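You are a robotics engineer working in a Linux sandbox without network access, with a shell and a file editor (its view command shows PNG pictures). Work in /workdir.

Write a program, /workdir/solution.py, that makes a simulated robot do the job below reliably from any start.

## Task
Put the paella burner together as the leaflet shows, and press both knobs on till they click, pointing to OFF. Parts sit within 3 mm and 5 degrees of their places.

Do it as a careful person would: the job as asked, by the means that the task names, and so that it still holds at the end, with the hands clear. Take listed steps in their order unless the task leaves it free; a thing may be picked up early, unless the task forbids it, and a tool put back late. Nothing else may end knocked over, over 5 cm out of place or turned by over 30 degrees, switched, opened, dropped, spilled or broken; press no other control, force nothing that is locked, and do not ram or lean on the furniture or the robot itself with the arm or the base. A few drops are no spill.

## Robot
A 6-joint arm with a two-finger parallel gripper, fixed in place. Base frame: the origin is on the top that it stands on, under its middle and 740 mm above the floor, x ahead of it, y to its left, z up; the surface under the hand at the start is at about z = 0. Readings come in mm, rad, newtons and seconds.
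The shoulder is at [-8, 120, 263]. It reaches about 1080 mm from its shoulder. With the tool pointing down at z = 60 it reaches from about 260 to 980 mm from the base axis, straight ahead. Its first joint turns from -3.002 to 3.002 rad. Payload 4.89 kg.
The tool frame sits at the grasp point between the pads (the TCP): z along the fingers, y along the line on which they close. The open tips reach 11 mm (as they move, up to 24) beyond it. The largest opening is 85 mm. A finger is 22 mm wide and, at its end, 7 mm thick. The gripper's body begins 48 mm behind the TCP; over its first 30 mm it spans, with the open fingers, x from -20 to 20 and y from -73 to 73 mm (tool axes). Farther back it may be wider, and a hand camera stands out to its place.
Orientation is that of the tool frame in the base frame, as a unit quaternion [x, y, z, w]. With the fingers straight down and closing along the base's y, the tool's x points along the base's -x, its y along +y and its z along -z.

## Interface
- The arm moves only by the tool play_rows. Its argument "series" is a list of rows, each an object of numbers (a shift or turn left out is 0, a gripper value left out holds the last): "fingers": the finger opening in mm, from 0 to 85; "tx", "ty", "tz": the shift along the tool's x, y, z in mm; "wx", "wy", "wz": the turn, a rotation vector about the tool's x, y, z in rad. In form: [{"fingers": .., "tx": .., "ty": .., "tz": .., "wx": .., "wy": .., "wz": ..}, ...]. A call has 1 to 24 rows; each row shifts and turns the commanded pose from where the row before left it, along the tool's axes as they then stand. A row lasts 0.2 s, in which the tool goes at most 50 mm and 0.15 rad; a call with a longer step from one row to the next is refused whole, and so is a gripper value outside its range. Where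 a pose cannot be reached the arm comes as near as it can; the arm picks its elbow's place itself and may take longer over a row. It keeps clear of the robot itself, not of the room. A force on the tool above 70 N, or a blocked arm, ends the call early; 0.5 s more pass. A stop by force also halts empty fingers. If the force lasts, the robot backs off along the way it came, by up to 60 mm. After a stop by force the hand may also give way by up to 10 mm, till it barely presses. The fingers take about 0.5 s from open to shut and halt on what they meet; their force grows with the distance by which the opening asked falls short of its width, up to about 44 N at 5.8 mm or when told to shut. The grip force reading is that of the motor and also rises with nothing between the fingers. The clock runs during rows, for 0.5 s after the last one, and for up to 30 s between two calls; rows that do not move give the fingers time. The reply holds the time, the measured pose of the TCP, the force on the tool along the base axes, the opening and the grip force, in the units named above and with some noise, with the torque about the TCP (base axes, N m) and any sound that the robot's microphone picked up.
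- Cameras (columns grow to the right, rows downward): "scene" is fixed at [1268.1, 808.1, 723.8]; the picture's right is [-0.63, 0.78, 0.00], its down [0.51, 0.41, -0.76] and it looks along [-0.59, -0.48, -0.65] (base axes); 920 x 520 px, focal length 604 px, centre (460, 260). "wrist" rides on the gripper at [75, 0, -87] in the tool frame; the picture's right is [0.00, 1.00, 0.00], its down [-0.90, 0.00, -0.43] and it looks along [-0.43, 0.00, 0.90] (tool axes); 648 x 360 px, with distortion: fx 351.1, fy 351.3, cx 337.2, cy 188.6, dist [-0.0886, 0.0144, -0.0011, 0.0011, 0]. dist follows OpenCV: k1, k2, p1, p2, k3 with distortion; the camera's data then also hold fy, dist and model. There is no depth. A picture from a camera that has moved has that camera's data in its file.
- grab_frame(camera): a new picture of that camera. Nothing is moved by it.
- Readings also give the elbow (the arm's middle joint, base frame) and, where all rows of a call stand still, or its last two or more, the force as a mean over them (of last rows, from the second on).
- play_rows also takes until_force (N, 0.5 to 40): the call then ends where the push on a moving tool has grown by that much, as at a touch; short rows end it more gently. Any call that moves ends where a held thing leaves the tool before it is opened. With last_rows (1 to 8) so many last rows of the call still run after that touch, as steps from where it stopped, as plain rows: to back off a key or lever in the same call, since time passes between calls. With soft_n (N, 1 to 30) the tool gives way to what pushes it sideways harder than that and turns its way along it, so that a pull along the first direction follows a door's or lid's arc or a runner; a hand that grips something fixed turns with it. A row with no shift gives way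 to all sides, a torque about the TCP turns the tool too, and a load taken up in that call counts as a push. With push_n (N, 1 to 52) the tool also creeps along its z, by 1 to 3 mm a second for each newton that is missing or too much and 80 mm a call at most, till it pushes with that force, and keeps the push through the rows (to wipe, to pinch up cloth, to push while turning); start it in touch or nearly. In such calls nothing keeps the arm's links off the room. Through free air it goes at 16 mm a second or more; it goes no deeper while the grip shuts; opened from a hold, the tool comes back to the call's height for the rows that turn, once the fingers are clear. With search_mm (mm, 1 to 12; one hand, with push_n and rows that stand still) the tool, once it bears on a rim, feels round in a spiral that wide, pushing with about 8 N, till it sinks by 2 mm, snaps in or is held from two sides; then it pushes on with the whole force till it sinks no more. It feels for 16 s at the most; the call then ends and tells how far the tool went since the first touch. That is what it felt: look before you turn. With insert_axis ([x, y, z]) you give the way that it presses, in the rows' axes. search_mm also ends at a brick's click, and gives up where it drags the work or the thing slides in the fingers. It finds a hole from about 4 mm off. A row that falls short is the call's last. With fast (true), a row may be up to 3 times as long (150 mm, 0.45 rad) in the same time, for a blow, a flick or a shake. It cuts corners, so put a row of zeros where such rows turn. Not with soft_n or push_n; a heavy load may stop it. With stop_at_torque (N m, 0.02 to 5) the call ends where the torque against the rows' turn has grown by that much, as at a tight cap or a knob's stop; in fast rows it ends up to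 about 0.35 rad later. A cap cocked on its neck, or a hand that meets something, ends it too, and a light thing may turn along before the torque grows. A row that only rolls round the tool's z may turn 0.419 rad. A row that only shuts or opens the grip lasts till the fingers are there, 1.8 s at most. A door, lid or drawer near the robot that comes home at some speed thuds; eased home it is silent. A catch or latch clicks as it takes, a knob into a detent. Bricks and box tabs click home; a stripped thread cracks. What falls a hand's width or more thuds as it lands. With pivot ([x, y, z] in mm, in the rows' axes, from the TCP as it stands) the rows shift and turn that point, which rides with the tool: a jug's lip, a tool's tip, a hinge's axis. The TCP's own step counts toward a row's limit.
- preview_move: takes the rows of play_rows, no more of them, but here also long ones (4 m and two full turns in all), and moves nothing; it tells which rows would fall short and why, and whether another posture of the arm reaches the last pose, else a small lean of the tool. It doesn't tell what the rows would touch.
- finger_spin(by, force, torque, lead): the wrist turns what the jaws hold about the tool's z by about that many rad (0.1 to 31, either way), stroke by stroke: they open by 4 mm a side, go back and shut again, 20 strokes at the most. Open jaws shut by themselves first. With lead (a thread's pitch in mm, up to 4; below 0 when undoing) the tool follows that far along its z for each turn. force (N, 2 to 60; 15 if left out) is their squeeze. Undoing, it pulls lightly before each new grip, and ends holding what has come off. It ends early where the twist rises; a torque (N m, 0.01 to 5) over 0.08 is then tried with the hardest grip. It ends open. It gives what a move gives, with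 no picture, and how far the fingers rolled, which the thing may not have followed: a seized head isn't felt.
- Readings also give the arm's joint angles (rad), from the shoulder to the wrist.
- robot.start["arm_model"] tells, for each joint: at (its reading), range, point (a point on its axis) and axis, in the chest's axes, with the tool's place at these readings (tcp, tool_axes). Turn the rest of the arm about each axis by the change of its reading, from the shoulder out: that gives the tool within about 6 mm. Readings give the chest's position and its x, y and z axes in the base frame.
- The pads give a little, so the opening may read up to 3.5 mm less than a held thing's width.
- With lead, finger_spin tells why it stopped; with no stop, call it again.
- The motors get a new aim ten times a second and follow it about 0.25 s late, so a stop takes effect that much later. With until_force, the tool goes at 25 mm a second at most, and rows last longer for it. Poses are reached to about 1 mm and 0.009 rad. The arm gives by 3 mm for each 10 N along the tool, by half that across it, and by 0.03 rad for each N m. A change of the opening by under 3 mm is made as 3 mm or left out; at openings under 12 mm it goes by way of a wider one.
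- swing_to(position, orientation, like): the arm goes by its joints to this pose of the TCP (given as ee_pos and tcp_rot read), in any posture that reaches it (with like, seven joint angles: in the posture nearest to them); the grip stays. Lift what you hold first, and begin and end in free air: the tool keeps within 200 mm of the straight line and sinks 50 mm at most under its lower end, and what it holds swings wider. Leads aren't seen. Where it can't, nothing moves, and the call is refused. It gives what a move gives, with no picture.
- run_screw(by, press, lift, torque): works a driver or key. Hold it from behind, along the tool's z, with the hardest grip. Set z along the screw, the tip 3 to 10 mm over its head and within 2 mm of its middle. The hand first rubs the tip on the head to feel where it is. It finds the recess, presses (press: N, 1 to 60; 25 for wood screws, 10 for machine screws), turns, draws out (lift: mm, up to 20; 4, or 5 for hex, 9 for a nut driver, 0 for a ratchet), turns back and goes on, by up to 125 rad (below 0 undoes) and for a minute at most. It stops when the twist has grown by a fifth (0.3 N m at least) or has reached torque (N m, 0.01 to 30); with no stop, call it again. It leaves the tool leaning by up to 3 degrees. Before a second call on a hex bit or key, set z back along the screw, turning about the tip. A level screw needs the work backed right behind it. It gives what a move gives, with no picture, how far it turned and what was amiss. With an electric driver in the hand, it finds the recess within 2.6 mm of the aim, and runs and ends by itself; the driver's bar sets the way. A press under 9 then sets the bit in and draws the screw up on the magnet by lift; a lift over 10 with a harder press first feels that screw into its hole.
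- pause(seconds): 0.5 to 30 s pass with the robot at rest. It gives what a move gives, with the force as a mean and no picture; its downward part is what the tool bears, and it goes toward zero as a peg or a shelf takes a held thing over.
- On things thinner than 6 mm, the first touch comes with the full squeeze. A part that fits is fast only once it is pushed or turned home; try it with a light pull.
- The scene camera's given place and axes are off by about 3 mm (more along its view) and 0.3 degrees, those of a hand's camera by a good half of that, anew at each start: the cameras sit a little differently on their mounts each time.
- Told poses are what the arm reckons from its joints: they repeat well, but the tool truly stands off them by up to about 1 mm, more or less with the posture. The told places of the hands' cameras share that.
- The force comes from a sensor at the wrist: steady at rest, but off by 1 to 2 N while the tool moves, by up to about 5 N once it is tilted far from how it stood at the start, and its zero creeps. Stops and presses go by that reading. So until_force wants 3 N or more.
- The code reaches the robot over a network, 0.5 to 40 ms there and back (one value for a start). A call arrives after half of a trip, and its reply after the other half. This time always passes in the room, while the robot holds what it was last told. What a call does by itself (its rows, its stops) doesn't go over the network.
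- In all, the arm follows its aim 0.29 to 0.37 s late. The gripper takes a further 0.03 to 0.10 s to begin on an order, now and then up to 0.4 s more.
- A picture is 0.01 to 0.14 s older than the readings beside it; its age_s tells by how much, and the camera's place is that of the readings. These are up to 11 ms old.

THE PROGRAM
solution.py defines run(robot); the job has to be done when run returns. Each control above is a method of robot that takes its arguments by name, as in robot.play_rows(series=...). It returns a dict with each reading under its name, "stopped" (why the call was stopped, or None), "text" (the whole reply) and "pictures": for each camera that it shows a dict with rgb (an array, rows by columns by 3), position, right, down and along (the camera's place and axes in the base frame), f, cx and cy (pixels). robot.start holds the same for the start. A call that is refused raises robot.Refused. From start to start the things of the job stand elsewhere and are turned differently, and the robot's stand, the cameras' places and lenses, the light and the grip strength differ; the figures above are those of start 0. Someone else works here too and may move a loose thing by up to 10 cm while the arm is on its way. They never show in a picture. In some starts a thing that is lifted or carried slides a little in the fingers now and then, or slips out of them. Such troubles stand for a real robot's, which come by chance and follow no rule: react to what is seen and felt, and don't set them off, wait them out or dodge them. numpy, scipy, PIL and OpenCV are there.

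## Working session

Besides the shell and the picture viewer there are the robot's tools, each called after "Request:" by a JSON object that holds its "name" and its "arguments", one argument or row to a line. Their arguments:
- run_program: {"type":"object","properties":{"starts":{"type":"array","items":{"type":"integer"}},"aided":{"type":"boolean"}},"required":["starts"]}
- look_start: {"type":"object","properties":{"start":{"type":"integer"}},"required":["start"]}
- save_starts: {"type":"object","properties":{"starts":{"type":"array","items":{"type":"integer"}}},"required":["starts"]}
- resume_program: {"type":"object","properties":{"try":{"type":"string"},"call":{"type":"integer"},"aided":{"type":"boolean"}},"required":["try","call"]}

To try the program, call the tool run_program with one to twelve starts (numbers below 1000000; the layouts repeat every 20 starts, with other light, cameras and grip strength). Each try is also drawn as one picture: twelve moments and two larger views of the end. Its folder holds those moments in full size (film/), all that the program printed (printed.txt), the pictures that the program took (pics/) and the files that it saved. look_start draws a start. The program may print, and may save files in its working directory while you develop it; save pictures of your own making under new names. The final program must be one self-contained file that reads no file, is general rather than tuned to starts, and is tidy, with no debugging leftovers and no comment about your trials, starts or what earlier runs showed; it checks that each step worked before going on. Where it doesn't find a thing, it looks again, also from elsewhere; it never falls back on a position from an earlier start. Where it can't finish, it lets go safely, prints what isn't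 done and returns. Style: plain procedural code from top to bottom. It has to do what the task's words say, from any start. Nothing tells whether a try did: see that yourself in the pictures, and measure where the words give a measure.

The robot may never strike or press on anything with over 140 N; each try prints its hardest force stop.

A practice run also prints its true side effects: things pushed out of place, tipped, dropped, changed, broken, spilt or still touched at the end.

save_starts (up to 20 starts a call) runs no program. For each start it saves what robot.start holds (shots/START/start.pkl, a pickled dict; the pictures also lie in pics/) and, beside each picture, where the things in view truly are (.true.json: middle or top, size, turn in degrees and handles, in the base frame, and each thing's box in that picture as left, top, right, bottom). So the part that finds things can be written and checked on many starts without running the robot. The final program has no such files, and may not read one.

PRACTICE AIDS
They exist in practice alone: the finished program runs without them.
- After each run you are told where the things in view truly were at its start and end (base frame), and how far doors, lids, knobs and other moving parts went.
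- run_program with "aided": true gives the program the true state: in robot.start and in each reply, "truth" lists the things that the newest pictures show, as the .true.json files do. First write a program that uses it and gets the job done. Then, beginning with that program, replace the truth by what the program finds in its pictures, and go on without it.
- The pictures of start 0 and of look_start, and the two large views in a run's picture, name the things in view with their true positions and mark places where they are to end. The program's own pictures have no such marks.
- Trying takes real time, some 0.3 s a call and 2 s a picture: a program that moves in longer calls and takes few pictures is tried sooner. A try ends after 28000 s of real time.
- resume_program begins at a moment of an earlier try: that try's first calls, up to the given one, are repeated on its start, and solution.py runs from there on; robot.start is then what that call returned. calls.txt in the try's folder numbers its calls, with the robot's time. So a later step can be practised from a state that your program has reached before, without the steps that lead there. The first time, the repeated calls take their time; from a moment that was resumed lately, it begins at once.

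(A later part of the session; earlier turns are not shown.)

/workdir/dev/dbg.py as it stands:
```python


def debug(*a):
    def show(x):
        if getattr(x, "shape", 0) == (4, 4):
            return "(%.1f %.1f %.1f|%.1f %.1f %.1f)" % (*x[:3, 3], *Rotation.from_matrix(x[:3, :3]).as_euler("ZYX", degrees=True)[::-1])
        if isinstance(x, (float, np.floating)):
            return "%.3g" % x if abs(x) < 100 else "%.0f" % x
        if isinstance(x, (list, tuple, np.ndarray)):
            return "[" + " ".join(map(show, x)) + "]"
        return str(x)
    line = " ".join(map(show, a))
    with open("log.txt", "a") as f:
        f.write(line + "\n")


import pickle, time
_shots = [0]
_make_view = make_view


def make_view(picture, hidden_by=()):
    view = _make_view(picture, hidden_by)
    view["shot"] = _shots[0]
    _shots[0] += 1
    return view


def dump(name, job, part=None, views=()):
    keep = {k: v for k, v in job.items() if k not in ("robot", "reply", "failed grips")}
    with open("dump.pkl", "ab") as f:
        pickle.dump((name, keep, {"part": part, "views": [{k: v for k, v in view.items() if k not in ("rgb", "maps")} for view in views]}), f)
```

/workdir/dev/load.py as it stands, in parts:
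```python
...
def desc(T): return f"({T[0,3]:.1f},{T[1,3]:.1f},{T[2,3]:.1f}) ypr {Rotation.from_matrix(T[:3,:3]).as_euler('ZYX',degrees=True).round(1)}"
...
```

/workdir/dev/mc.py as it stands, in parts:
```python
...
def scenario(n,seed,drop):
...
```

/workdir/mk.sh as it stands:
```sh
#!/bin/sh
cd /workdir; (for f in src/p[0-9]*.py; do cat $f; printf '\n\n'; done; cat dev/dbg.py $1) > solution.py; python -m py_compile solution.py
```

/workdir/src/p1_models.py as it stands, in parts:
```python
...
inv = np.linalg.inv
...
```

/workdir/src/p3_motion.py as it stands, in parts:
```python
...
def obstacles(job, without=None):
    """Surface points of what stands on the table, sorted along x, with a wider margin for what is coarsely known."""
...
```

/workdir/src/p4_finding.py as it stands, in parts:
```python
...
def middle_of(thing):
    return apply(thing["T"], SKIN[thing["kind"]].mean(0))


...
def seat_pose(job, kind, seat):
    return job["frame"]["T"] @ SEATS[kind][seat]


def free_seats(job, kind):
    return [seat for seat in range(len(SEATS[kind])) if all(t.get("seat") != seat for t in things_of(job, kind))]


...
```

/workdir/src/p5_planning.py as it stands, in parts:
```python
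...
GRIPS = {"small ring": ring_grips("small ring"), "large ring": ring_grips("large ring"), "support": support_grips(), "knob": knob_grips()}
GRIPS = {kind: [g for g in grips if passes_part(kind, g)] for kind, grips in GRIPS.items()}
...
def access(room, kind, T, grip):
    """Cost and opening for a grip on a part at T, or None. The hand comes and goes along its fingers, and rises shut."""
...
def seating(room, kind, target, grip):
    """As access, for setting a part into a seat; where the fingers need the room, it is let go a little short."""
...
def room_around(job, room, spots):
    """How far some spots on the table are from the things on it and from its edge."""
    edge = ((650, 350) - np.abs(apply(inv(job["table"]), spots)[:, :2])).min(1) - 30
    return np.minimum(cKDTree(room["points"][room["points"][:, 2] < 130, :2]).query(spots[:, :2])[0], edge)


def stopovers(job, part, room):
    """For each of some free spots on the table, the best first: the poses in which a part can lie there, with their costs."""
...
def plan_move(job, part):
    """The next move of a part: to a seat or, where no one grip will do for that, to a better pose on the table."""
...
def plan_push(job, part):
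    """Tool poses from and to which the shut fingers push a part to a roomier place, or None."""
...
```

```bash
cd /workdir && cat src/p4*.py
```

```text
# ---------------------------------------------------------------- what things look like

def frame_template():
    spokes = [turn(Z * k * 120 * DEG).T for k in range(3)]
    return (marks("dark", 0.45, np.vstack([grid(range(15, 140, 15), [0], [48]) @ s for s in spokes]))
            + marks("dark", 0.15, np.vstack([grid([150], [0], (24, 72)) @ s for s in spokes]))
            + marks("dark", -0.15, np.vstack([grid(range(40, 140, 20), (-28, 28), [48]) @ s for s in spokes[1:]]))
            + marks("white", 0.25, grid((184, 212, 240), (-47, -15, 15, 47), [66])))


def leaflet_template():
    face = np.vstack([grid(range(-200, 201, 40), [3], [6]), [(x, 0.537 * z, z) for x in (-202, 202) for z in (30, 60, 120, 180, 240)]])
    return (marks("white", 0.5, face) + marks("wood", 0.3, grid(range(-200, 201, 40), [-10], [0]))
            + marks("wood", 0.2, grid((-222, 222), (-6, 2), [0])))


def holder_template():
    edges = np.vstack([grid([-50], range(-60, 61, 10), [30]), grid(range(-40, 41, 10), (-68, 68), [30]), grid((42, 50), range(-60, 61, 20), [54])])
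    return (marks("dark", 0.25, grid((-33, -27), (-48, -42, -3, 3, 42, 48), [30]))
            + marks("dark", -0.1, grid((-43, -30, -17), (-60, -22, 22, 60), [30]))
            + marks("wood", 0.1, grid((0, 25), (-60, -22, 22, 60), [30])) + marks("edge", 0.3, edges)
            + marks("dim", 0.15, border(48, 66, 12, 12)) + marks("dim", -0.1, border(66, 84, 0, 12)))


def ring_template(name, T):
    radius = RADIUS[name]
    beside = np.vstack([circle(radius - 17, 12), circle(radius + 17, 12)])
    return marks("red", 0.6, apply(T, circle(radius, 24) + 30 * Z)) + marks("red", -0.4, apply(T, beside + 30 * Z))


def dark_template(kind, T, core, white=()):
    """A black part in pose T: dark at its core, and not dark a little way outside its plan."""
    core, body = apply(T, core), apply(T, SKIN[kind])
    outside = (core[:, None] + np.vstack([circle(r, 8) for r in (10, 15, 20)])).reshape(-1, 3)
    away = cKDTree(body[:, :2]).query(outside[:, :2])[0]
    outside = outside[(away > 5) & (away < 11)]
    outside = outside[np.unique(np.round(outside[:, :2] / 11), axis=0, return_index=True)[1]]
    spot = 0.2 if len(white) else 0
    return (marks("dark", 0.55 - spot / 2, core) + marks("dark", spot / 2 - 0.45, outside)
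            + (marks("white", spot, apply(T, white)) if spot else []))


def support_template(T):
    core = np.vstack([grid([0], [0], (-18, -9)), grid((-3, 3), (-3, 3), (4, 16, 29)), grid(range(14, 50, 10), [0], (22, 30)),
                      grid(range(53, 84, 7), [0], [30])])
    return dark_template("support", T, core)


def knob_template(T):
    core = np.vstack([circle(11, 8)[1:] + 5 * Z, grid((-9, -3), [0], [20])])
    return dark_template("knob", T, core, [(4, -1, 24), (4, 1, 24), (8, 0, 24)] if T[2, 2] > 0.9 else ())


# The ways in which a part may rest, each with its template. The first three need nothing but the table.
ON_SIDE = [pose((0, 0, 8), turn(Y * 2.9 * DEG) @ turn(X * side * 90 * DEG)) for side in (1, -1)]
RESTS = {"support": ON_SIDE + [pose((0, 0, 22.8), turn(Y * 32 * DEG)), pose((0, 0, 30)), pose((0, 0, -18)),
                               pose((0, 0, 34), turn(X * np.pi)), pose((0, 0, 8), turn(-Y * 90 * DEG))],
         "knob": [np.eye(4)] + [pose((0, 0, 16.3), turn(Y * side * 92.9 * DEG)) for side in (1, -1)]
         + [pose((0, 0, 16.9), turn(X * side * 118.6 * DEG)) for side in (1, -1)] + [pose((0, 0, 24), turn(X * np.pi))],
         "small ring": [np.eye(4)], "large ring": [np.eye(4)]}
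TEMPLATES = {"support": [support_template(T) for T in RESTS["support"]], "knob": [knob_template(T) for T in RESTS["knob"]],
             "frame": [frame_template()], "leaflet": [leaflet_template()], "holder": [holder_template()],
             "small ring": [ring_template("small ring", np.eye(4))], "large ring": [ring_template("large ring", np.eye(4))],
             "table": [marks("wood", 0.6, np.vstack([border(635, 335, 0, 50), border(400, 150, 0, 100)]))
                       + marks("wood", -0.4, border(670, 370, 0, 50))],
             "rice box": [marks("white", 0.3, grid((-35, 0, 35), (-15, 15), (72, 150))) + marks("wood", 0.15, grid((-40, 0, 40), [-50], [0]))
                          + marks("red", 0.25, grid(range(-40, 41, 20), [-32], [12])) + marks("wood", 0.1, grid((-75, 75), [-30], [0]))
                          + marks("wood", -0.2, grid((-35, 0, 35), (-15, 15), [12]))]}


# ---------------------------------------------------------------- finding things

def middle_of(thing):
    return apply(thing["T"], SKIN[thing["kind"]].mean(0))


def things_of(job, kind):
    return [thing for thing in job["things"] if thing["kind"] == kind]


def seat_pose(job, kind, seat):
    return job["frame"]["T"] @ SEATS[kind][seat]


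def free_seats(job, kind):
    return [seat for seat in range(len(SEATS[kind])) if all(t.get("seat") != seat for t in things_of(job, kind))]


def peg_offsets(part, target):
    """How far each of a part's pegs is from its place, in the target's axes."""
    return apply(inv(target) @ part["T"], PEGS[part["kind"]]) - PEGS[part["kind"]]


def seat_of(job, part):
    """The seat that a part has entered with all its pegs, or None."""
    kind = part["kind"]
    for seat in range(len(SEATS[kind])):
        target = seat_pose(job, kind, seat)
        offsets, angles = peg_offsets(part, target), rotvec(inv(target) @ part["T"])
        if (norm(offsets[:, :2], axis=1).max() < 2.5 and -3 < offsets[:, 2].max() < DEPTH[kind] - 2.5
                and abs(angles[2]) < 4 * DEG and norm(angles[:2]) < 7 * DEG):
            return seat
    return None


def seen_values(views, maps, points, solids):
    """The sum of the maps' values at some points over all views that show them, and the number of those views."""
    total, count = np.zeros(len(points)), np.zeros(len(points))
    for view, image in zip(views, maps):
        seen = in_sight(view, points, solids)
        total, count = total + seen * sample(image, project(view, points)[None])[0], count + seen
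    return total, count


def flame_hole_turn(name, T, views, others):
    """The small turn that lays a ring's flame holes on those in the views, and how clearly they show."""
    holes, angles = FLAME_HOLES[name], every(0.25)
    scene, darkness, total, count = placed(SOLIDS[name], T) + others, [], 0, 0
    for view in views:
        red = cv2.GaussianBlur(view["rgb"][..., 0].astype(np.float32), (0, 0), 0.6)
        darkness.append(1 - red / np.maximum(cv2.morphologyEx(red, cv2.MORPH_CLOSE, np.ones((11, 11))), 1))
    for side in (-1, 1):
        row = circle(RADIUS[name] + side * 4.3, len(angles)) + 38.6 * Z
        values, seen = seen_values(views, darkness, apply(T, row), scene)
        values -= seen * values.sum() / max(seen.sum(), 1)
        total, count = total - side * (values * np.exp(1j * holes * angles)).sum(), count + seen.sum()
    return np.angle(total) / holes, abs(total) / max(count, 200)


def spigot_turn(name, T, views, others):
    """Of the turns that keep the flame holes in place, the one that shows brass at the spigot, and its lead over the next."""
    turns = every(360 / FLAME_HOLES[name])[:FLAME_HOLES[name]]
    spigot = np.vstack([circle(8, 12) + (*SPIGOT[name], z) for z in (3, 7, 11, 15)])
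    tube, brass, scores = placed(SOLIDS[name][:-3], T) + others, [], []
    for view in views:
        level = np.log(cv2.GaussianBlur(view["rgb"].astype(np.float32), (0, 0), 0.7) + 8)
        yellow = level[..., 1] - level[..., 2]
        brass.append(ramp(yellow - np.median(yellow[colour_maps(view)["wood"] > 0]), 0.3, 0.8).astype(np.float32))
    values, seen = seen_values(views, brass, np.vstack([apply(T @ flat_pose(0, 0, 0, a), spigot) for a in turns]), tube)
    scores = values.reshape(len(turns), -1).sum(1) / (seen.reshape(len(turns), -1).sum(1) + 8)
    return turns[scores.argmax()], np.diff(np.sort(scores)[-2:])[0]


def colour_share(kind, T, views, others):
    """How much of a part's visible surface has the part's colour."""
    maps = [colour_maps(view)["red" if kind in RADIUS else "dark"] for view in views]
    points = apply(T, SKIN[kind][::max(len(SKIN[kind]) // 400, 1)])
    values, seen = seen_values(views, maps, points, placed(SOLIDS[kind], T) + others)
    return 0.5 + 0.5 * values.sum() / (seen.sum() + 5)


def candidates(kind, views, area, others, count, guesses=()):
    """Fitted (quality, pose) of the parts of a kind in an area, the best first, none inside another."""
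    cell = np.clip(min(view["T"][2, 3] for view in views) / 170, 1.5, 3)
    yaws = every({"support": 5, "knob": 15}.get(kind, 360))
    found = search(views, TEMPLATES[kind], area, cell, yaws, others, count + 1, 25)
    guesses = list(guesses) + [T @ RESTS[kind][n] for score, n, T in found[:7 * count] if score > 0.45]
    best = []
    for quality, T in sorted((refine(kind, T, views, others) for T in guesses), key=lambda f: -f[0]):
        body = cKDTree(apply(T, SKIN[kind])[:, :2])
        if all((body.query(apply(B, SKIN[kind][::9])[:, :2])[0] < 2).mean() < 0.3 for _, B in best):
            best.append((quality, T))
    return best


def tumbled(kind, views, area, others):
    """Quality and pose of the best fit of a part that lies at any slant and height, as after a fall onto something."""
    if kind == "support":
        template, turns = support_template, [turn(Y * pitch * DEG) @ turn(X * roll) for pitch in range(-60, 61, 20) for roll in every(45)]
    elif kind == "knob":
        template, turns = knob_template, [turn(Y * tilt * DEG) @ turn(Z * spin) for tilt in range(0, 181, 30) for spin in every(45)]
    else:
        template, turns = partial(ring_template, kind), [turn(Y * tilt * DEG) for tilt in range(0, 41, 8)]
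    rests = [pose(Z * (height - (SKIN[kind] @ R[2]).min()), R) for R in turns for height in range(0, 97, 16)]
    masks = others if kind in RADIUS else [s for s in others if s["paint"] not in ("red", "white")]
    found = search(views, [template(T) for T in rests], area, 3, every(10 if kind == "support" else 20), masks)
    return max((refine(kind, T @ rests[n], views, others, reaches=(12, *REACHES)) for _, n, T in found[:40]), key=lambda f: f[0])


def table_area(job, margin=0):
    return apply(job["table"], border(650 + margin, 350 + margin, 0, 10))


def move_frame(job, T):
    """The parts that sit on the frame go along with it."""
    change = T @ inv(job["frame"]["T"])
    for thing in job["things"]:
        if thing is job["frame"] or "seat" in thing:
            thing["T"] = change @ thing["T"]


def track_frame(job, views, slack=1.5):
    """Correct the frame's pose from some views. Returns whether they show it about where it was."""
    frame, sigma = job["frame"], np.array([slack, slack, 0.03, 2e-4, 2e-4, slack / 200])
    T, share, _ = fit("frame", frame["T"], views, solids_of(job, [frame]), sigma)
    debug("    frame", share, inv(frame["T"]) @ T)
    if share > 0.5:
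        move_frame(job, T)
    return share > 0.5


def find_frame(job, views, area):
    others = solids_of(job, [t for t in job["things"] if t["kind"] not in BULKY and t is not job["held"]])
    found = raised(search(views, TEMPLATES["frame"], area, 4, every(2), others)[0][2], job["frame"]["T"][2, 3])
    guesses = [job["frame"]["T"]] + [found @ flat_pose(0, 0, 0, yaw) for yaw in every(120)]
    T, share, _ = max((fit("frame", guess, views, others, ON_TABLE) for guess in guesses), key=lambda f: f[1])
    debug("  find frame", share, T)
    if share > 0.42:
        move_frame(job, T)
    return share > 0.42


def locate_frame(job):
    """Find the frame near where it was or, failing that, anywhere on the table."""
    frame = job["frame"]
    views = look_at(job, apply(frame["T"], (60, 0, 50)), 480, 8 * DEG)
    return bool(views and find_frame(job, views, around(frame["T"][:3, 3], 150))) or find_frame(job, sweep(job), table_area(job))


def measure_frame(job):
    """Locate the frame and measure it from close by. Returns the views, or none if they don't show it."""
    views = []
    if locate_frame(job):
        for x, distance, slant in ((170, 250, 25), (30, 340, 25)):
            views += look_at(job, apply(job["frame"]["T"], (x, 0, 60)), distance, slant * DEG, views)
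    return views if views and track_frame(job, views, 6) else []


def find_rice_box(job, views):
    job["things"] = [t for t in job["things"] if t["kind"] != "rice box"]
    score, _, T = search(views, TEMPLATES["rice box"], table_area(job, -40), 6, every(10), solids_of(job))[0]
    debug("  rice", score, T)
    if score > 0.6:
        job["things"].append({"kind": "rice box", "T": T})


def find_furniture(job):
    """The table, the wall, the leaflet, the rice box and the frame, roughly, from the fixed camera."""
    views, stand = [look_from_afar(job)], SOLIDS["stand"]
    table = search(views, TEMPLATES["table"], around(np.zeros(2), 800), 12, every(2, 180))[0][2]
    leaflet = search(views, TEMPLATES["leaflet"], apply(table, border(400, 230, 0, 10)), 6, every(2), stand)[0][2]
    job["table"] = table if leaflet[:3, 1] @ table[:3, 1] > 0 else table @ flat_pose(0, 0, 0, np.pi)
    job["frame"] = {"kind": "frame", "T": search(views, TEMPLATES["frame"], table_area(job), 5, every(3), stand)[0][2]}
    job["things"] = [{"kind": "stand", "T": np.eye(4)}, {"kind": "leaflet", "T": leaflet},
                     {"kind": "wall", "T": job["table"]}, job["frame"]]
    find_rice_box(job, views)


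def sweep(job):
    """Pictures from high above: along the table and, with the camera turned, back again. Each sweep has other stops."""
    toward = np.sign(apply(inv(job["table"]), job["tool"][:3, 3])[0]) or 1
    shift, slant = (((0, 0), 8), ((-70, -90), 20), ((50, 70), 0))[job["sweeps"] % 3]
    job["sweeps"] += 1
    views = []
    for x, y, across in [(x, -90, 0) for x in range(480, -481, -240)] + [(x, -170, 90) for x in (-330, 0, 330)]:
        bearing = heading(job["table"][:3, 0]) + across * DEG
        target = apply(job["table"], (toward * x + shift[0], y + shift[1], 0))
        views += look_at(job, target, 520, slant * DEG, bearings=(bearing, bearing + np.pi))
    return views


def calibrate(job):
    """Find how the hand's camera truly sits, from views all round the frame. Returns whether they agree."""
    frame, views = job["frame"], []
    for k, (x, distance, slant) in enumerate(((170, 200, 15), (20, 260, 40), (170, 210, 38), (20, 260, 15), (100, 300, 5), (100, 230, 30))):
        views += look_at(job, apply(frame["T"], (x, 0, 50)), distance, slant * DEG, bearings=[heading(frame["T"][:3, 3]) + (k - 2.5) * 60 * DEG])
    T, share, mount = fit("frame", frame["T"], views, solids_of(job, [frame]), np.array([8, 8, 4, 0.003, 0.003, 0.1]),
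                          reaches=(12, *REACHES, 1.5), calibrate=True)
    debug("calibrate", len(views), share, T, mount)
    if share < 0.7 or len(views) < 4:
        return False
    move_frame(job, T)
    job["mount"] = job["mount"] @ mount
    return True


def calibrated_afar(job):
    """A picture from the fixed camera, whose pose is corrected by the frame in it."""
    view = look_from_afar(job)
    _, share, mount = fit("frame", job["frame"]["T"], [view], solids_of(job, [job["frame"]]), np.full(6, 1e-4), calibrate=True)
    debug("    scene", share, mount)
    if share > 0.7:
        job["scene mount"], view["T"] = job["scene mount"] @ mount, view["T"] @ mount
    return view


def find_loose_things(job, views):
    """List anew all that lies about on the table."""
    job["things"] = [t for t in job["things"] if t["kind"] in BULKY + ("frame",) or "seat" in t]
    leaflet = things_of(job, "leaflet")[0]
    leaflet["T"] = search(views, TEMPLATES["leaflet"], around(leaflet["T"][:3, 3], 110), 3, every(1), SOLIDS["stand"])[0][2]
    find_rice_box(job, views + [calibrated_afar(job)])
    for kind in ("large ring", "small ring", "knob", "support"):
        seats = [seat_pose(job, kind, seat) for seat in free_seats(job, kind)]
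        found = candidates(kind, views, table_area(job, 25), solids_of(job), len(seats), seats) if seats else []
        for quality, T in found[:len(seats) + 1]: debug("  found", kind, quality, T)
        job["things"] += [{"kind": kind, "T": T, "setbacks": 0, "presses": 0} for quality, T in found[:len(seats)] if quality > 0.3]
    score, _, T = search(views, TEMPLATES["holder"], table_area(job), 3, every(4), solids_of(job))[0]
    debug("  holder", score, T)
    if score > 0.2:
        job["things"].append({"kind": "holder", "T": fit("holder", T, views, solids_of(job), ON_TABLE)[0]})


def refine(kind, T, views, others, sigma=LOOSE, axes=None, reaches=REACHES):
    """The quality of a part's fit and its fitted pose. A ring's turn comes from its flame holes."""
    if kind in RADIUS and axes is None:
        sigma = np.r_[sigma[:5], 1e-4]
    fitted, share, _ = fit(kind, T, views, others, sigma, axes, reaches)
    if kind in RADIUS:
        fine, clearness = flame_hole_turn(kind, fitted, views, others)
        fitted = fitted @ flat_pose(0, 0, 0, fine if clearness > 0.008 else 0)
    return share * colour_share(kind, fitted, views, others), fitted


def locate(job, part, views, reach):
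    """Update a part's pose from close views. Returns whether it is clearly there."""
    others = solids_of(job, [part])
    found = [refine(part["kind"], part["T"], views, others)]
    if found[0][0] < 0.7:
        found = candidates(part["kind"], views, around(middle_of(part), reach), others, 1, [found[0][1]])
    debug("  locate", part["kind"], len(views), *found[0], [round(q, 2) for q, _ in found[1:]])
    if found[0][0] > 0.45:
        part["T"] = found[0][1]
    return found[0][0] > 0.45


def inspect(job, part):
    """Look at a part closely from two or more sides. Returns the views if its pose is now well known, else none."""
    kind = part["kind"]
    distance = {"large ring": 330, "small ring": 230}.get(kind, 200)
    for height, reach in ((distance + 40, 160), (480, 320)):
        views = look_at(job, middle_of(part), height, 12 * DEG)
        if views and locate(job, part, views, reach):
            break
    else:
        return []
    for _ in range(4):
        views += look_at(job, middle_of(part), distance, 38 * DEG, views)
        if len(views) < 2 or not locate(job, part, views, 90):
            return []
        if kind not in RADIUS or seat_of(job, part) is not None:
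            return views
        others = solids_of(job, [part])
        clearness = flame_hole_turn(kind, part["T"], views, others)[1]
        coarse, lead = spigot_turn(kind, part["T"], views, others)
        part["T"] = part["T"] @ flat_pose(0, 0, 0, coarse)
        debug("  ring turn", clearness, lead, part["T"])
        if clearness > 0.008 and lead > 0.15:
            return views
    return []

def find_fallen(job, part):
    """Search from three sides for a part that is not in any of its usual poses. Returns whether it was found."""
    target, views = np.r_[middle_of(part)[:2], 40], []
    for slant in (10, 32, 32):
        views += look_at(job, target, 400 if part["kind"] in RADIUS else 300, slant * DEG, views)
    if len(views) < 2:
        return False
    track_frame(job, views)
    quality, T = tumbled(part["kind"], views, around(target, 150), solids_of(job, [part]))
    debug("  fallen", quality, T)
    if quality > 0.45:
        part["T"] = T
    return quality > 0.45
```

```bash
cd /workdir && cat src/p5*.py
```

```text
# ---------------------------------------------------------------- grips

def grips_at(tip, closing, pointing, width, cost, inserts=True):
    """The two grips whose fingertips end at a point of a part; T is the tool's pose in the part's axes."""
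    return [{"T": pose(tip - fingertip(width) * pointing, np.c_[np.cross(y, pointing), y, pointing]),
             "width": width, "cost": cost, "inserts": inserts} for y in (closing, -closing)]


def ring_grips(name):
    """A round tube turns between the pads, so they take in a leg as well; only the light ring can do without."""
    grips = []
    for leg, cost in zip(PEGS[name], (0, 2, 2)):
        for lean in np.array([0, 14, -14, 28, -28]) * DEG:
            for height, extra in ((10, 0), (14, 3)):
                grips += grips_at(leg + height * Z, unit(leg), -turn(unit(leg) * lean) @ Z, 18, cost + extra + 4 * abs(lean))
    for out in circle(1, 12) if name == "small ring" else []:
        for along, across in ((0, 0), (25, 0), (-25, 0), (0, 20), (0, -20), (0, 40), (0, -40)):
            lean = turn(out * along * DEG) @ turn(np.cross(Z, out) * across * DEG)
            grips += grips_at(RADIUS[name] * out + 30 * Z - 13 * lean @ Z, lean @ out, -lean @ Z, 18, 4 + abs(along + across) / 20, False)
    return grips


def knob_grips():
    grips = []
    for lean in np.arange(-165, 181, 15) * DEG:
        for closing, width, cost in ((Y, 12.4, 0), (X, 31, 2)):
            pointing = -turn(closing * lean) @ Z
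            if abs(lean) < 50 * DEG:
                grips += grips_at(Z * (7.5 + 11 * abs(np.sin(lean))), closing, pointing, width, cost + 3 * abs(lean))
            else:
                grips += grips_at(Z * 18 + 5 * pointing, closing, pointing, width, cost + 3, False)
                grips += grips_at(Z * 5 + 6 * pointing, closing, pointing, 32, 6, False)
    return grips


def support_grips():
    grips = []
    for lean in np.arange(-60, 61, 15) * DEG:
        pointing = -turn(Y * lean) @ Z
        for x, z, cost in [(2, 21, 0), (2, 33, 2)] + [(11, 24, 2)] * int(lean > 20 * DEG):
            grips += grips_at(np.array([x, 0, z]) + 12 * pointing, Y, pointing, 16, cost + abs(lean))
    for lean in np.array([-150, -120, -90, 90, 120, 150, 180]) * DEG:
        pointing = -turn(Y * lean) @ Z
        grips += grips_at(np.array([0, 0, 17]) + 8 * pointing, Y, pointing, 16, 3, False)
    for up in (Y, -Y):
        for lean in np.arange(-40, 61, 10) * DEG:
            # Along the arm, on the head: the fingers pass just under the arm and end just over the table.
            pointing, across = -np.cos(lean) * up - np.sin(lean) * Z, np.cos(lean) * Z - np.sin(lean) * up
            offset = 18.2 * np.cos(lean) - 4 * abs(np.sin(lean)) - 12.5
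            depth = (6 - offset * np.sin(lean) - 11 * abs(np.sin(lean))) / np.cos(lean)
            grips += grips_at(offset * across + depth * pointing, X, pointing, 16, 2 + 2 * abs(lean - 40 * DEG), lean > 25 * DEG)
        for lean in np.array([0, 20, -20, 40, -40]) * DEG:
            pointing, rise = -np.cos(lean) * up + np.sin(lean) * X, 11 * abs(np.sin(lean))
            grips += grips_at(np.array([30, 0, 26.1]) + (rise - 4.5) * up, Z, pointing, 15.8, 2 + 4 * abs(lean), False)
            grips += grips_at(np.array([8 * np.sin(lean), 0, 5]) + (rise - 6) * up, Z, pointing, 58, 4 + 2 * abs(lean), False)
    return grips


def passes_part(kind, grip):
    """Whether the open hand stays off the part itself."""
    local = apply(inv(grip["T"]), SKIN[kind])
    return all((local @ s["planes"][:, :3].T + s["planes"][:, 3]).max(1).min() > 0.8 for s in hand_solids(round(grip["width"]) + 8))


GRIPS = {"small ring": ring_grips("small ring"), "large ring": ring_grips("large ring"), "support": support_grips(), "knob": knob_grips()}
GRIPS = {kind: [g for g in grips if passes_part(kind, g)] for kind, grips in GRIPS.items()}
STAND_OFF = 55.0


# ---------------------------------------------------------------- planning a move

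def access(room, kind, T, grip):
    """Cost and opening for a grip on a part at T, or None. The hand comes and goes along its fingers, and rises shut."""
    tool = T @ grip["T"]
    if tool[2, 2] > -0.4 or any(clearance(room, raised(tool, up), grip["width"]) < 1.2 for up in (0, DEPTH[kind] + 8)):
        return None
    best = None
    for spare, cost in ((16, 0), (8, 0.7)):
        opening = grip["width"] + spare
        near, *further = (clearance(room, tool @ pose(-Z * back), opening) for back in (0, 14, 32, STAND_OFF))
        cost += 3 / max(near, 1) + 8 / max(further[-1], 1) + 2 * (1 + tool[2, 2]) + 3 * max(0.7 - joints_for(tool)[2], 0)
        if min(near, *further) >= 1.2 and further[-1] > 5 and (best is None or cost < best["cost"]):
            best = {"cost": cost, "opening": opening, "short": 0}
    return best


def seating(room, kind, target, grip):
    """As access, for setting a part into a seat; where the fingers need the room, it is let go a little short."""
    if grip["inserts"] and clearance(room, raised(target, DEPTH[kind] + 35) @ grip["T"], grip["width"]) > 6:
        for short in {"knob": [0], "support": [0, 7, 9, 11, 13]}.get(kind, [0, 3, 4.5, 5.5]):
            way = access(room, kind, raised(target, short), grip)
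            if way:
                return dict(way, cost=way["cost"] + short / 5, short=short)
    return None


def room_around(job, room, spots):
    """How far some spots on the table are from the things on it and from its edge."""
    edge = ((650, 350) - np.abs(apply(inv(job["table"]), spots)[:, :2])).min(1) - 30
    return np.minimum(cKDTree(room["points"][room["points"][:, 2] < 130, :2]).query(spots[:, :2])[0], edge)


def stopovers(job, part, room):
    """For each of some free spots on the table, the best first: the poses in which a part can lie there, with their costs."""
    kind, here = part["kind"], middle_of(part)
    centre = SKIN[kind].mean(0)
    spots = np.vstack([apply(job["table"], grid(range(-600, 601, 30), range(-300, 301, 30), [12])), (*here[:2], 12)])
    free = room_around(job, room, spots) - norm(SKIN[kind] - centre, axis=1).max()
    costs = norm(spots - here, axis=1) / 250 + np.abs(norm(spots, axis=1) - 560) / 150 + 40 / np.clip(free, 1, 70)
    for _ in range(6):
        k = costs.argmin()
        if free[k] > 12 and np.isfinite(costs[k]):
            poses = [flat_pose(0, 0, job["frame"]["T"][2, 3], yaw) @ rest for rest in RESTS[kind][:3] for yaw in every(30)]
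            yield [(pose((spots[k] - apply(T, centre)) * (1, 1, 0)) @ T, costs[k] + 3 * (0.5 < T[2, 2] < 0.9)) for T in poses]
        costs[norm(spots - spots[k], axis=1) < 80] = np.inf


def first_feasible(job, part, room, moves):
    """The cheapest of some moves for which there is a way from the part to its target."""
    for move in sorted(moves, key=lambda m: m["cost"])[:6]:
        grip, kind = move["grip"], part["kind"]
        start, goal = raised(part["T"], DEPTH[kind] + 8) @ grip["T"], raised(move["target"], DEPTH[kind] + 35) @ grip["T"]
        if plan_way(room, start, goal, grip["width"], apply(inv(grip["T"]), SKIN[kind][::3])):
            return move
    return None


def plan_move(job, part):
    """The next move of a part: to a seat or, where no one grip will do for that, to a better pose on the table."""
    kind, room, takes, ends, moves = part["kind"], obstacles(job, part), [], [], []
    for grip in GRIPS[kind]:
        taking = access(room, kind, part["T"], grip)
        cost = grip["cost"] + 2 * sum(grip is g for g in job["failed grips"])
        takes += [{"grip": grip, "taking": taking, "cost": cost + taking["cost"]}] if taking else []
    for seat in free_seats(job, kind):
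        for take in takes:
            leaving = seating(room, kind, seat_pose(job, kind, seat), take["grip"])
            if leaving:
                moves.append(dict(take, seat=seat, target=seat_pose(job, kind, seat), leaving=leaving, cost=take["cost"] + leaving["cost"]))
    direct = first_feasible(job, part, room, moves)
    if direct or not takes:
        return direct
    for grip in GRIPS[kind]:
        ways = [seating(room, kind, seat_pose(job, kind, seat), grip) for seat in free_seats(job, kind)]
        ends += [(grip, grip["cost"] + min(way["cost"] for way in ways if way))] if any(ways) else []
    for poses in stopovers(job, part, room):
        moves = []
        for T, cost in poses:
            righted = 30 if T[2, 2] > part["T"][2, 2] + 0.3 else None
            onward = min((rest + way["cost"] for grip, rest in ends for way in [access(room, kind, T, grip)] if way), default=righted)
            for take in sorted(takes, key=lambda t: t["cost"])[:12] if onward else []:
                leaving = access(room, kind, T, take["grip"])
                if leaving:
                    moves.append(dict(take, seat=None, target=T, leaving=leaving, cost=take["cost"] + leaving["cost"] + cost + onward))
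        move = first_feasible(job, part, room, moves)
        if move:
            return move
    return None


def plan_push(job, part):
    """Tool poses from and to which the shut fingers push a part to a roomier place, or None."""
    kind, room, whole, centre = part["kind"], obstacles(job, part), obstacles(job), middle_of(part)
    body, shifts = apply(part["T"], SKIN[kind][::3]), []
    for direction in circle(1, 16):
        gaps = [min(room[key].query(body + d * direction)[0].min() for key in ("fine", "bulky")) for d in range(0, 101, 10)]
        shifts += [10 * k * direction for k in (4, 7, 10) if min(gaps[:k + 1]) > min(gaps[0] - 1.5, 4)]
    spots = centre + np.reshape(shifts, (-1, 3))
    free = room_around(job, room, spots)
    costs = np.abs(norm(spots[:, :2], axis=1) - 560) / 5 - np.minimum(free, RADIUS.get(kind, 30) + 80)
    leans = [np.eye(3)] + [turn(axis * lean * DEG) for lean in (25, 45) for axis in circle(1, 8)]
    for k in [k for k in costs.argsort() if free[k] > 15][:14]:
        direction, offsets = unit(shifts[k]), body - centre
        lane = np.abs(offsets @ np.cross(Z, direction)) < 18
        behind = 30 - RADIUS[kind] if kind in RADIUS else 17 - (offsets[lane] @ direction).min(initial=0)
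        for R in [lean @ turn(Z * yaw) @ turn(Y * np.pi) for lean in leans for yaw in every(45)]:
            height = max(centre[2] - 15, body[:, 2].min() + 3 + 11 * norm(R[:2, 2]))
            start = pose((*(centre - behind * direction)[:2], height), R) @ pose(-Z * fingertip(0))
            end = pose(shifts[k]) @ start
            if (all(clearance(whole, start @ pose(-Z * back), 0) > 1.5 + back / 12 for back in (0, 14, 32, STAND_OFF))
                    and all(clearance(room, P, 0) > 2 for P in straight(start, end, 10) + straight(end, end @ pose(-Z * STAND_OFF)))
                    and plan_way(whole, job["aim"], start @ pose(-Z * STAND_OFF), 0)):
                return start, end
    return None
```

```bash
cd /workdir && cat src/p6*.py; cat dev/mc.py; cat dev/off.py
```

```text
# ---------------------------------------------------------------- handling a part

# How a held part may have moved, as (penalty, guesses, leeway), in axes at the pads with y along the closing and z down.
SLIDES = [pose(Z * depth) for depth in (0, 5, 10, 15)]
SHIFTS = [pose(X * 5), pose(-X * 5)] + [pose(rotation=turn(Y * angle * DEG)) for angle in (10, -10, 22, -22)]
SAGS = [pose(rotation=turn(axis * angle * DEG)) for axis, angle in ((X, 8), (X, -8), (X, 18), (X, -18), (Z, 6), (Z, -6))]
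SMALL_PART_SLIPS = [(0, SLIDES[:1], (1, 0.3, 0.1, 0.002, 0.01, 0.004)), (0.06, SLIDES, (0.1, 0.3, 4, 0.002, 0.01, 0.004)),
                    (0.22, SLIDES + SHIFTS, (3, 0.3, 3, 0.004, 0.1, 0.006))]
RING_SLIPS = [(0, SLIDES[:1], (1, 0.5, 1, 0.1, 0.1, 0.1)), (0.08, SLIDES + SHIFTS + SAGS, (3, 1, 3, 0.1, 0.1, 0.1))]


def leave(job, opening):
    """Open the fingers and draw the hand back along them."""
    job["held"] = None
    set_fingers(job, opening)
    start = job["aim"]
    glide(job, start @ pose(-Z * 12), 5)
    glide(job, start @ pose(-Z * STAND_OFF))


def see_in_hand(job, part, views):
    """Measure how the held part sits in the fingers. Returns whether it was seen."""
    kind, tool, others = part["kind"], job["tool"], solids_of(job, [part])
    pads = tool @ pose(Z * (fingertip(job["opening"]) - (20 if kind in RADIUS else 10)), turn(Y * np.arctan2(-tool[2, 0], -tool[2, 2])))
    slips, reaches = (RING_SLIPS, (24, 16, 12, *REACHES)) if kind in RADIUS else (SMALL_PART_SLIPS, (12, *REACHES))
    dump("hand", job, part=part, views=views)  # debug
    score, quality, T = -1, 0, part["T"]
    for penalty, guesses, leeway in slips:
        for guess in guesses:
            if score < 0.82 - penalty:
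                found = refine(kind, pads @ guess @ inv(pads) @ part["T"], views, others, np.array(leeway), pads, reaches)
                if found[0] - penalty > score:
                    score, (quality, T) = found[0] - penalty, found
                    debug("    slipped" if penalty else "    in hand", quality, penalty, inv(pads) @ T @ inv(part["T"]) @ pads, job["opening"])
    if quality > 0.35:
        part["T"], part["in hand"] = T, inv(tool) @ T
    return quality > 0.35


def take(job, part, move):
    """Grip a part and lift it. Returns whether it is held."""
    grip, kind, opening = move["grip"], part["kind"], move["taking"]["opening"]
    set_fingers(job, opening)
    if not travel(job, part["T"] @ grip["T"] @ pose(-Z * STAND_OFF)):
        return False
    quality, T = refine(kind, part["T"], [look(job)], solids_of(job, [part]), np.repeat([0.1, 0.001], 3))
    debug("  before grip", quality, inv(part["T"]) @ T)
    if quality < 0.3:
        return False
    goal = T @ grip["T"]
    if glide(job, goal @ pose(-Z * 10), 5, until_force=8) and glide(job, goal, 2, until_force=8):
        rest(job)
        error = inv(job["tool"]) @ goal
        set_fingers(job, 0)
        debug("  gripped", error, job["opening"], job["reply"]["finger_force"])
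        if -5.5 < job["opening"] - grip["width"] < 2.5:
            # The pads square the part up, except within their own plane.
            part["in hand"] = pose(error[:3, 3] * (1, 0, 1), turn(Y * rotvec(error)[1])) @ inv(grip["T"])
            job["held"] = part
    if job["held"] is None:
        job["failed grips"].append(grip)
        leave(job, opening)
        return False
    glide(job, raised(job["aim"], DEPTH[kind] + 8), 4)
    way = job["held"] and way_up(obstacles(job, part), job["aim"], 110, job["opening"], load_of(job))
    if way and follow(job, [way], 15):
        see_in_hand(job, part, [look(job)] + ([look_from_afar(job)] if kind in RADIUS else []))
    return job["held"] is not None


def hold_at(job, part, target, height, pace, force=10):
    """Bring the held part to a height over a target. Returns whether it met nothing on the way."""
    return glide(job, raised(target, height) @ inv(part["in hand"]), pace, until_force=force) and job["held"] is part


def lay_down(job, part, target, opening):
    """Lower the held part onto the table and let it go. Returns whether it got there."""
    if not travel(job, raised(target, 45) @ inv(part["in hand"])):
        return False
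    see_in_hand(job, part, [look(job)] + ([look_from_afar(job)] if part["kind"] in RADIUS else []))
    if hold_at(job, part, target, 8, 5):
        hold_at(job, part, target, -5, 1.2, 7)
    debug("  laid", inv(target) @ part["T"])
    if job["held"] is None or peg_offsets(part, target)[:, 2].min() > 12:
        return False
    leave(job, opening)
    return True


def set_aside(job, part):
    """Get rid of the held part: on a free spot or, if there is none, by lowering it where it is."""
    room, grip = obstacles(job, part), {"T": inv(part["in hand"]), "width": job["opening"] + 2}
    for poses in stopovers(job, part, room):
        ways = [(way["cost"] + cost + gap(T, part["T"])[1], way["opening"], T)
                for T, cost in poses for way in [access(room, part["kind"], T, grip)] if way]
        for _, opening, T in sorted(ways, key=lambda way: way[0])[:2]:
            if job["held"] is None or lay_down(job, part, T, opening):
                return
    if job["held"] is part:
        glide(job, raised(job["aim"], -job["aim"][2, 3]), 3, until_force=7)
        leave(job, job["opening"] + 16)


def line_up(job, part, seat):
    """Bring the held part just over its seat, by pictures that show both. Returns what went wrong, if anything."""
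    kind = part["kind"]
    for height in (DEPTH[kind] + 12, DEPTH[kind] + 5):
        views = [look(job)]
        if job["held"] is part and not track_frame(job, views):
            return "frame"
        if job["held"] is None or not see_in_hand(job, part, views + ([calibrated_afar(job)] if kind in RADIUS else [])):
            return "part"
        if not hold_at(job, part, seat_pose(job, kind, seat), height, 4):
            return "way"
    return None


def insert(job, part, seat, short):
    """Lower the held part into its seat, feeling for the hole if it stops early. Returns whether it went in."""
    kind, target = part["kind"], seat_pose(job, part["kind"], seat)
    entered = {"knob": 6, "support": 19}.get(kind, 8)
    hold_at(job, part, target, short - 0.5, 1.5)
    rest(job)
    debug("  lowered", inv(target) @ part["T"], peg_offsets(part, target)[:, 2], job["reply"]["mean force"])
    if job["held"] is part and peg_offsets(part, target)[:, 2].mean() > (entered if kind in RADIUS else short + 4):
        play(job, [{"tz": 0.0}], push_n=9, search_mm=4, insert_axis=(-job["tool"][2, :3]).tolist())
        rest(job)
        debug("  felt", inv(target) @ part["T"], job["reply"]["mean force"])
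        job["aim"] = job["tool"]
    if job["held"] is None or peg_offsets(part, target)[:, 2].mean() > entered:
        return False
    if kind == "knob" and press_till_click(job):
        job["clicked"].add(seat)
    return kind != "knob" or seat in job["clicked"] or peg_offsets(part, target)[0, 2] < 3


def press_till_click(job):
    """Push straight down, harder and harder, until a click is heard, and ease off again. Returns whether it was."""
    snaps, zero, start = job["snaps"], rest(job)[2], job["aim"]
    for depth in np.arange(2, 20, 1.3):
        glide(job, raised(start, -depth), 1.5)
        force = rest(job)[2] - zero
        debug("    press", depth, force, job["tool"][:3, 3] - start[:3, 3])
        if job["snaps"] > snaps or force > 38:
            break
    glide(job, raised(job["aim"], 0.3 * max(force, 0)), 2)
    return job["snaps"] > snaps


def put_in(job, part, seat, grip):
    """Carry the held part to a seat, set it in and let it go. Returns whether that worked."""
    kind = part["kind"]
    for _ in range(4):
        target = seat_pose(job, kind, seat)
        leaving = seating(obstacles(job, part), kind, target, grip)
        if not (leaving and travel(job, raised(target, DEPTH[kind] + 35) @ inv(part["in hand"]))):
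            return False
        trouble = line_up(job, part, seat)
        if not trouble and insert(job, part, seat, leaving["short"]):
            leave(job, leaving["opening"])
            return True
        glide(job, raised(job["aim"], DEPTH[kind] + 15), 4)
        if trouble == "part" or (trouble == "frame" and not measure_frame(job)) or job["held"] is None:
            return False
    return False


def push_clear(job, part):
    """Push a part that the hand cannot take where it lies a little way along the table."""
    way = plan_push(job, part)
    debug("  push", way)
    if way:
        start, end = way
        set_fingers(job, 0)
        if travel(job, start @ pose(-Z * STAND_OFF)):
            if glide(job, start, 5, until_force=8):
                glide(job, end, 5, until_force=12)
                part["T"] = job["aim"] @ inv(start) @ part["T"]
                glide(job, blend(job["aim"], start, 5 / max(gap(job["aim"], start)[0], 5)), 5)
            glide(job, job["aim"] @ pose(-Z * STAND_OFF), 10)


def press_home(job, part, seat):
    """Push down with the shut fingertips on a part that is in its seat but not yet home."""
    kind, room = part["kind"], obstacles(job, part)
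    offsets = peg_offsets(part, seat_pose(job, kind, seat))[:, 2]
    top = apply(part["T"], (*PEGS[kind][offsets.argmax(), :2], {"knob": 24, "support": 34}.get(kind, 39)))
    poses = [pose(top, turn(Z * yaw) @ turn(Y * (np.pi + lean * DEG))) @ pose(-Z * fingertip(0)) for lean in (0, 20) for yaw in every(30)]
    T = max(poses, key=lambda P: min(clearance(room, raised(P, up), 0) for up in (-offsets.max(), 30)) - 20 * P[2, 2] - gap(P, job["tool"])[1])
    set_fingers(job, 0)
    if travel(job, raised(T, 25)):
        glide(job, raised(T, -offsets.max() - 10), 1.5, until_force=15)
        debug("  pressed", job["tool"][:3, 3] - T[:3, 3])
        if kind == "knob" and (press_till_click(job) or part["presses"]):
            job["clicked"].add(seat)
        glide(job, raised(T, 25), 8)
    part["presses"] += 1


# ---------------------------------------------------------------- the job

def is_home(job, part, seat):
    target = seat_pose(job, part["kind"], seat)
    return (peg_offsets(part, target)[:, 2].max() < 2 and gap(target, part["T"])[1] < 4.5 * DEG
            and (part["kind"] != "knob" or seat in job["clicked"]))


def advance(job, part):
    """Look at a part and do the next thing that it needs. Returns False if it is not to be seen."""
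    views = inspect(job, part) or inspect(job, part) or (find_fallen(job, part) and inspect(job, part))
    if not views:
        return False
    if part["T"][2, 3] > 45 and not track_frame(job, views):
        measure_frame(job)
    seat = seat_of(job, part)
    debug("  state", seat, [inv(seat_pose(job, part["kind"], s)) @ part["T"] for s in free_seats(job, part["kind"]) if gap(seat_pose(job, part["kind"], s), part["T"])[0] < 40])
    if seat is not None and is_home(job, part, seat):
        part["seat"] = seat
    elif seat is not None and part["presses"] < 2:
        press_home(job, part, seat)
    else:
        move, done = plan_move(job, part), False
        debug("  move", move and [move["seat"], move["cost"], move["grip"]["cost"], move["grip"]["width"], move["taking"]["opening"], move["leaving"]["opening"], move["leaving"]["short"], part["T"] @ move["grip"]["T"], move["target"]])
        if move is None: dump("none", job, part=part)  # debug
        if move is None:
            push_clear(job, part)
        elif take(job, part, move):
            part["presses"] = 0
            if move["seat"] is None:
                done = lay_down(job, part, move["target"], move["leaving"]["opening"])
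            else:
                done = put_in(job, part, move["seat"], move["grip"])
        if job["held"] is part:
            set_aside(job, part)
        part["setbacks"] += not done
        job["last"] = part
    return True


def fit_all(job, kind):
    """Fill the seats of one kind. Returns whether all are filled."""
    for _ in range(6 + 6 * len(SEATS[kind])):
        if not free_seats(job, kind):
            break
        loose = [part for part in things_of(job, kind) if "seat" not in part]
        # The part just handled comes first, then those that are not upright, as they suit fewer seats.
        part = min(loose, key=lambda p: (p["setbacks"] - 1.5 * (p is job["last"]), p["T"][2, 2]), default=None)
        debug("==", kind, job["time"], part and part["T"])
        if part is None or not advance(job, part):
            measure_frame(job)
            find_loose_things(job, sweep(job))
    return not free_seats(job, kind)


def check_burner(job):
    """Look the whole burner over; a part that does not show in its place counts as loose again."""
    views = measure_frame(job)
    for part in [thing for thing in job["things"] if "seat" in thing]:
        quality, part["T"] = refine(part["kind"], part["T"], views, solids_of(job, [part]), np.repeat([0.5, 0.01], 3))
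        debug("check", part["kind"], quality, inv(seat_pose(job, part["kind"], part["seat"])) @ part["T"])
        if quality < 0.4 or seat_of(job, part) is None or not is_home(job, part, part["seat"]):
            del part["seat"]


def assemble(job):
    if not any(locate_frame(job) and calibrate(job) for _ in range(4)):
        return
    find_loose_things(job, sweep(job))
    if all(fit_all(job, kind) for kind in SEATS):
        check_burner(job)
        all(fit_all(job, kind) for kind in SEATS)


def run(robot):
    job = {"robot": robot, "held": None, "last": None, "mount": np.eye(4), "scene mount": np.eye(4),
           "failed grips": [], "clicked": set(), "snaps": 0, "sweeps": 0}
    note(job, robot.start)
    job["aim"] = job["hub"] = job["tool"]
    find_furniture(job)
    assemble(job)
    travel(job, job["hub"])
    missing = [f"{len(free_seats(job, kind))} {kind}(s)" for kind in SEATS if free_seats(job, kind)]
    print("Not fitted: " + ", ".join(missing) if missing else "The burner is assembled.")
    debug("END", job["time"], missing, time.process_time())
"""planner under shifted / dropped parts"""
exec(open('/workdir/dev/off.py').read())
def scenario(n,seed,drop):
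    rng=np.random.default_rng(seed*100+n); job=true_job(n,int(rng.choice([-1,1]))); job['frame']['T'][2,3]=0
    loose=[t for t in job['things'] if t['kind'] in SEATS and t.get('tilt',90)>20 and (t['kind']!='support' or t['T'][2,3]<26)]
    if drop: loose=[t for t in job['things'] if t['kind'] in ('support','knob')]
    part=loose[rng.integers(len(loose))]; kind=part['kind']
    for k in SEATS:
        if k==kind: break
        seat_all(job,k)
    mates=[t for t in things_of(job,kind) if t is not part]
    for t,s in zip(mates[:rng.integers(len(mates)+1)],rng.permutation(len(SEATS[kind]))): t['seat']=int(s); t['T']=seat_pose(job,kind,s)
    room=obstacles(job,part); tree=cKDTree(room['points'][room['points'][:,2]<(60 if kind in RADIUS else 130),:2]); c=middle_of(part)
    for _ in range(200):
        a=rng.uniform(0,6.28); d=rng.uniform(40,100)
        T=flat_pose(c[0]+d*np.cos(a),c[1]+d*np.sin(a),0,rng.uniform(-.2,.2))@pose(-c*(1,1,0))@part['T']
        if drop: T=flat_pose(c[0]+d*np.cos(a),c[1]+d*np.sin(a),0,rng.uniform(0,6.28))@RESTS[kind][rng.choice({'support':[0,1,0,1,2,5]+[6]*(len(RESTS['support'])>6),'knob':[0,0,1,2,3,4,5]}[kind])]
        B=apply(T,SKIN[kind][::3]); e=np.abs(apply(inv(job['table']),B)[:,:2]).max(0)
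        if tree.query(B[:,:2])[0].min()>(2 if drop else 8) and e[0]<640 and e[1]<340 and norm(B.mean(0)[:2])<1000: part['T']=T; return job,part
    return None,None
def attempt(job,part):
    s=''
    for k in range(6):
        m=plan_move(job,part)
        if not m and (w:=plan_push(job,part)):
            part['T']=w[1]@inv(w[0])@part['T']; s+='P>'; continue
        if not m:
            room=obstacles(job,part)
            return s+'FAIL takes=%d'%sum(bool(access(room,part['kind'],part['T'],g)) for g in GRIPS[part['kind']])
        part['T']=m['target']; s+='%.0f'%m['cost']+('>' if m['seat'] is None else '')
        if m['seat'] is not None: return s
    return s+'FAIL loop'
if __name__=='__main__':
    drop=int(sys.argv[1]); n_ok=n_all=0
    for seed in range(int(sys.argv[2]),int(sys.argv[3])):
        for n in range(20):
            job,part=scenario(n,seed,drop)
            if job is None: continue
            T0=part['T']; t0=time.time(); r=attempt(job,part); n_all+=1; n_ok+='FAIL' not in r
            if 'FAIL' in r or 'P' in r or time.time()-t0>40: print(n,seed,part['kind'],desc(T0),r,'%.0fs'%(time.time()-t0),flush=True)
    print(n_ok,'of',n_all)
import sys; sys.path.insert(0,'/workdir/dev')
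exec(open('/workdir/dev/ev2.py').read().split("if __name__")[0])
def P(x,y,z,r,p,yw): return pose((x,y,z),Rotation.from_euler('ZYX',[yw,p,r],degrees=True).as_matrix())
def seat_all(job,*kinds):
    for kind in kinds:
        for k,t in enumerate(things_of(job,kind)): t['seat']=k; t['T']=seat_pose(job,kind,k)
def detail(room,T,opening=85):
    q=joints_for(T)
    if q is None: return None
    hand,line=hand_solids(round(opening)),arm_at(q)[1]
    corners=apply(T,np.vstack([s['corners'] for s in hand]))
    return q, np.array([from_segment(corners, line[k], line[k + 1]) - radius for k, radius in ((0, 85), (1, 75), (2, 70), (4, 58))]), np.array([from_segment(room["for arm"], line[k], line[k + 1]) - radius for k, radius in ((2, 66), (3, 82), (4, 62), (5, 68), (6, 64))]), round(float(clearance(room,T,opening)),1)
```

```bash
cd /workdir && ./mk.sh && cat > dev/mc2.py <<'EOF'
exec(open('/workdir/dev/mc.py').read().split("if __name__")[0])
def why(job,part):
    kind,room=part['kind'],obstacles(job,part)
    takes=[g for g in GRIPS[kind] if access(room,kind,part['T'],g)]
    ends=[g for g in GRIPS[kind] if any(seating(room,kind,seat_pose(job,kind,s),g) for s in free_seats(job,kind))]
    sp=[middle_of(dict(part,T=p[0][0]))[:2].round() for p in stopovers(job,part,room)]
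    c=middle_of(part); free=room_around(job,room,c[None])[0]
    print('   at',desc(part['T']),'free %.0f'%free,'takes',len(takes),'ends',len(ends),'spots',[tuple(s) for s in sp],flush=True)
for a in sys.argv[1:]:
    n,seed,drop=map(int,a.split(','))
    job,part=scenario(n,seed,drop); print(a,part['kind'])
    for k in range(3):
        why(job,part)
        m=plan_move(job,part)
        if m: print('   move',m['seat']); break
        w=plan_push(job,part)
        if not w: print('   no push'); break
        part['T']=w[1]@inv(w[0])@part['T']
EOF
export OMP_NUM_THREADS=1 OPENBLAS_NUM_THREADS=1; (timeout 3000 python dev/mc2.py 11,5,0 4,0,1 7,0,1 9,0,1 13,0,1 1,1,1 10,1,1 15,1,1 16,0,1 > /tmp/mc2.txt 2>&1 &) ; sleep 1; echo started
```

```text
started
```

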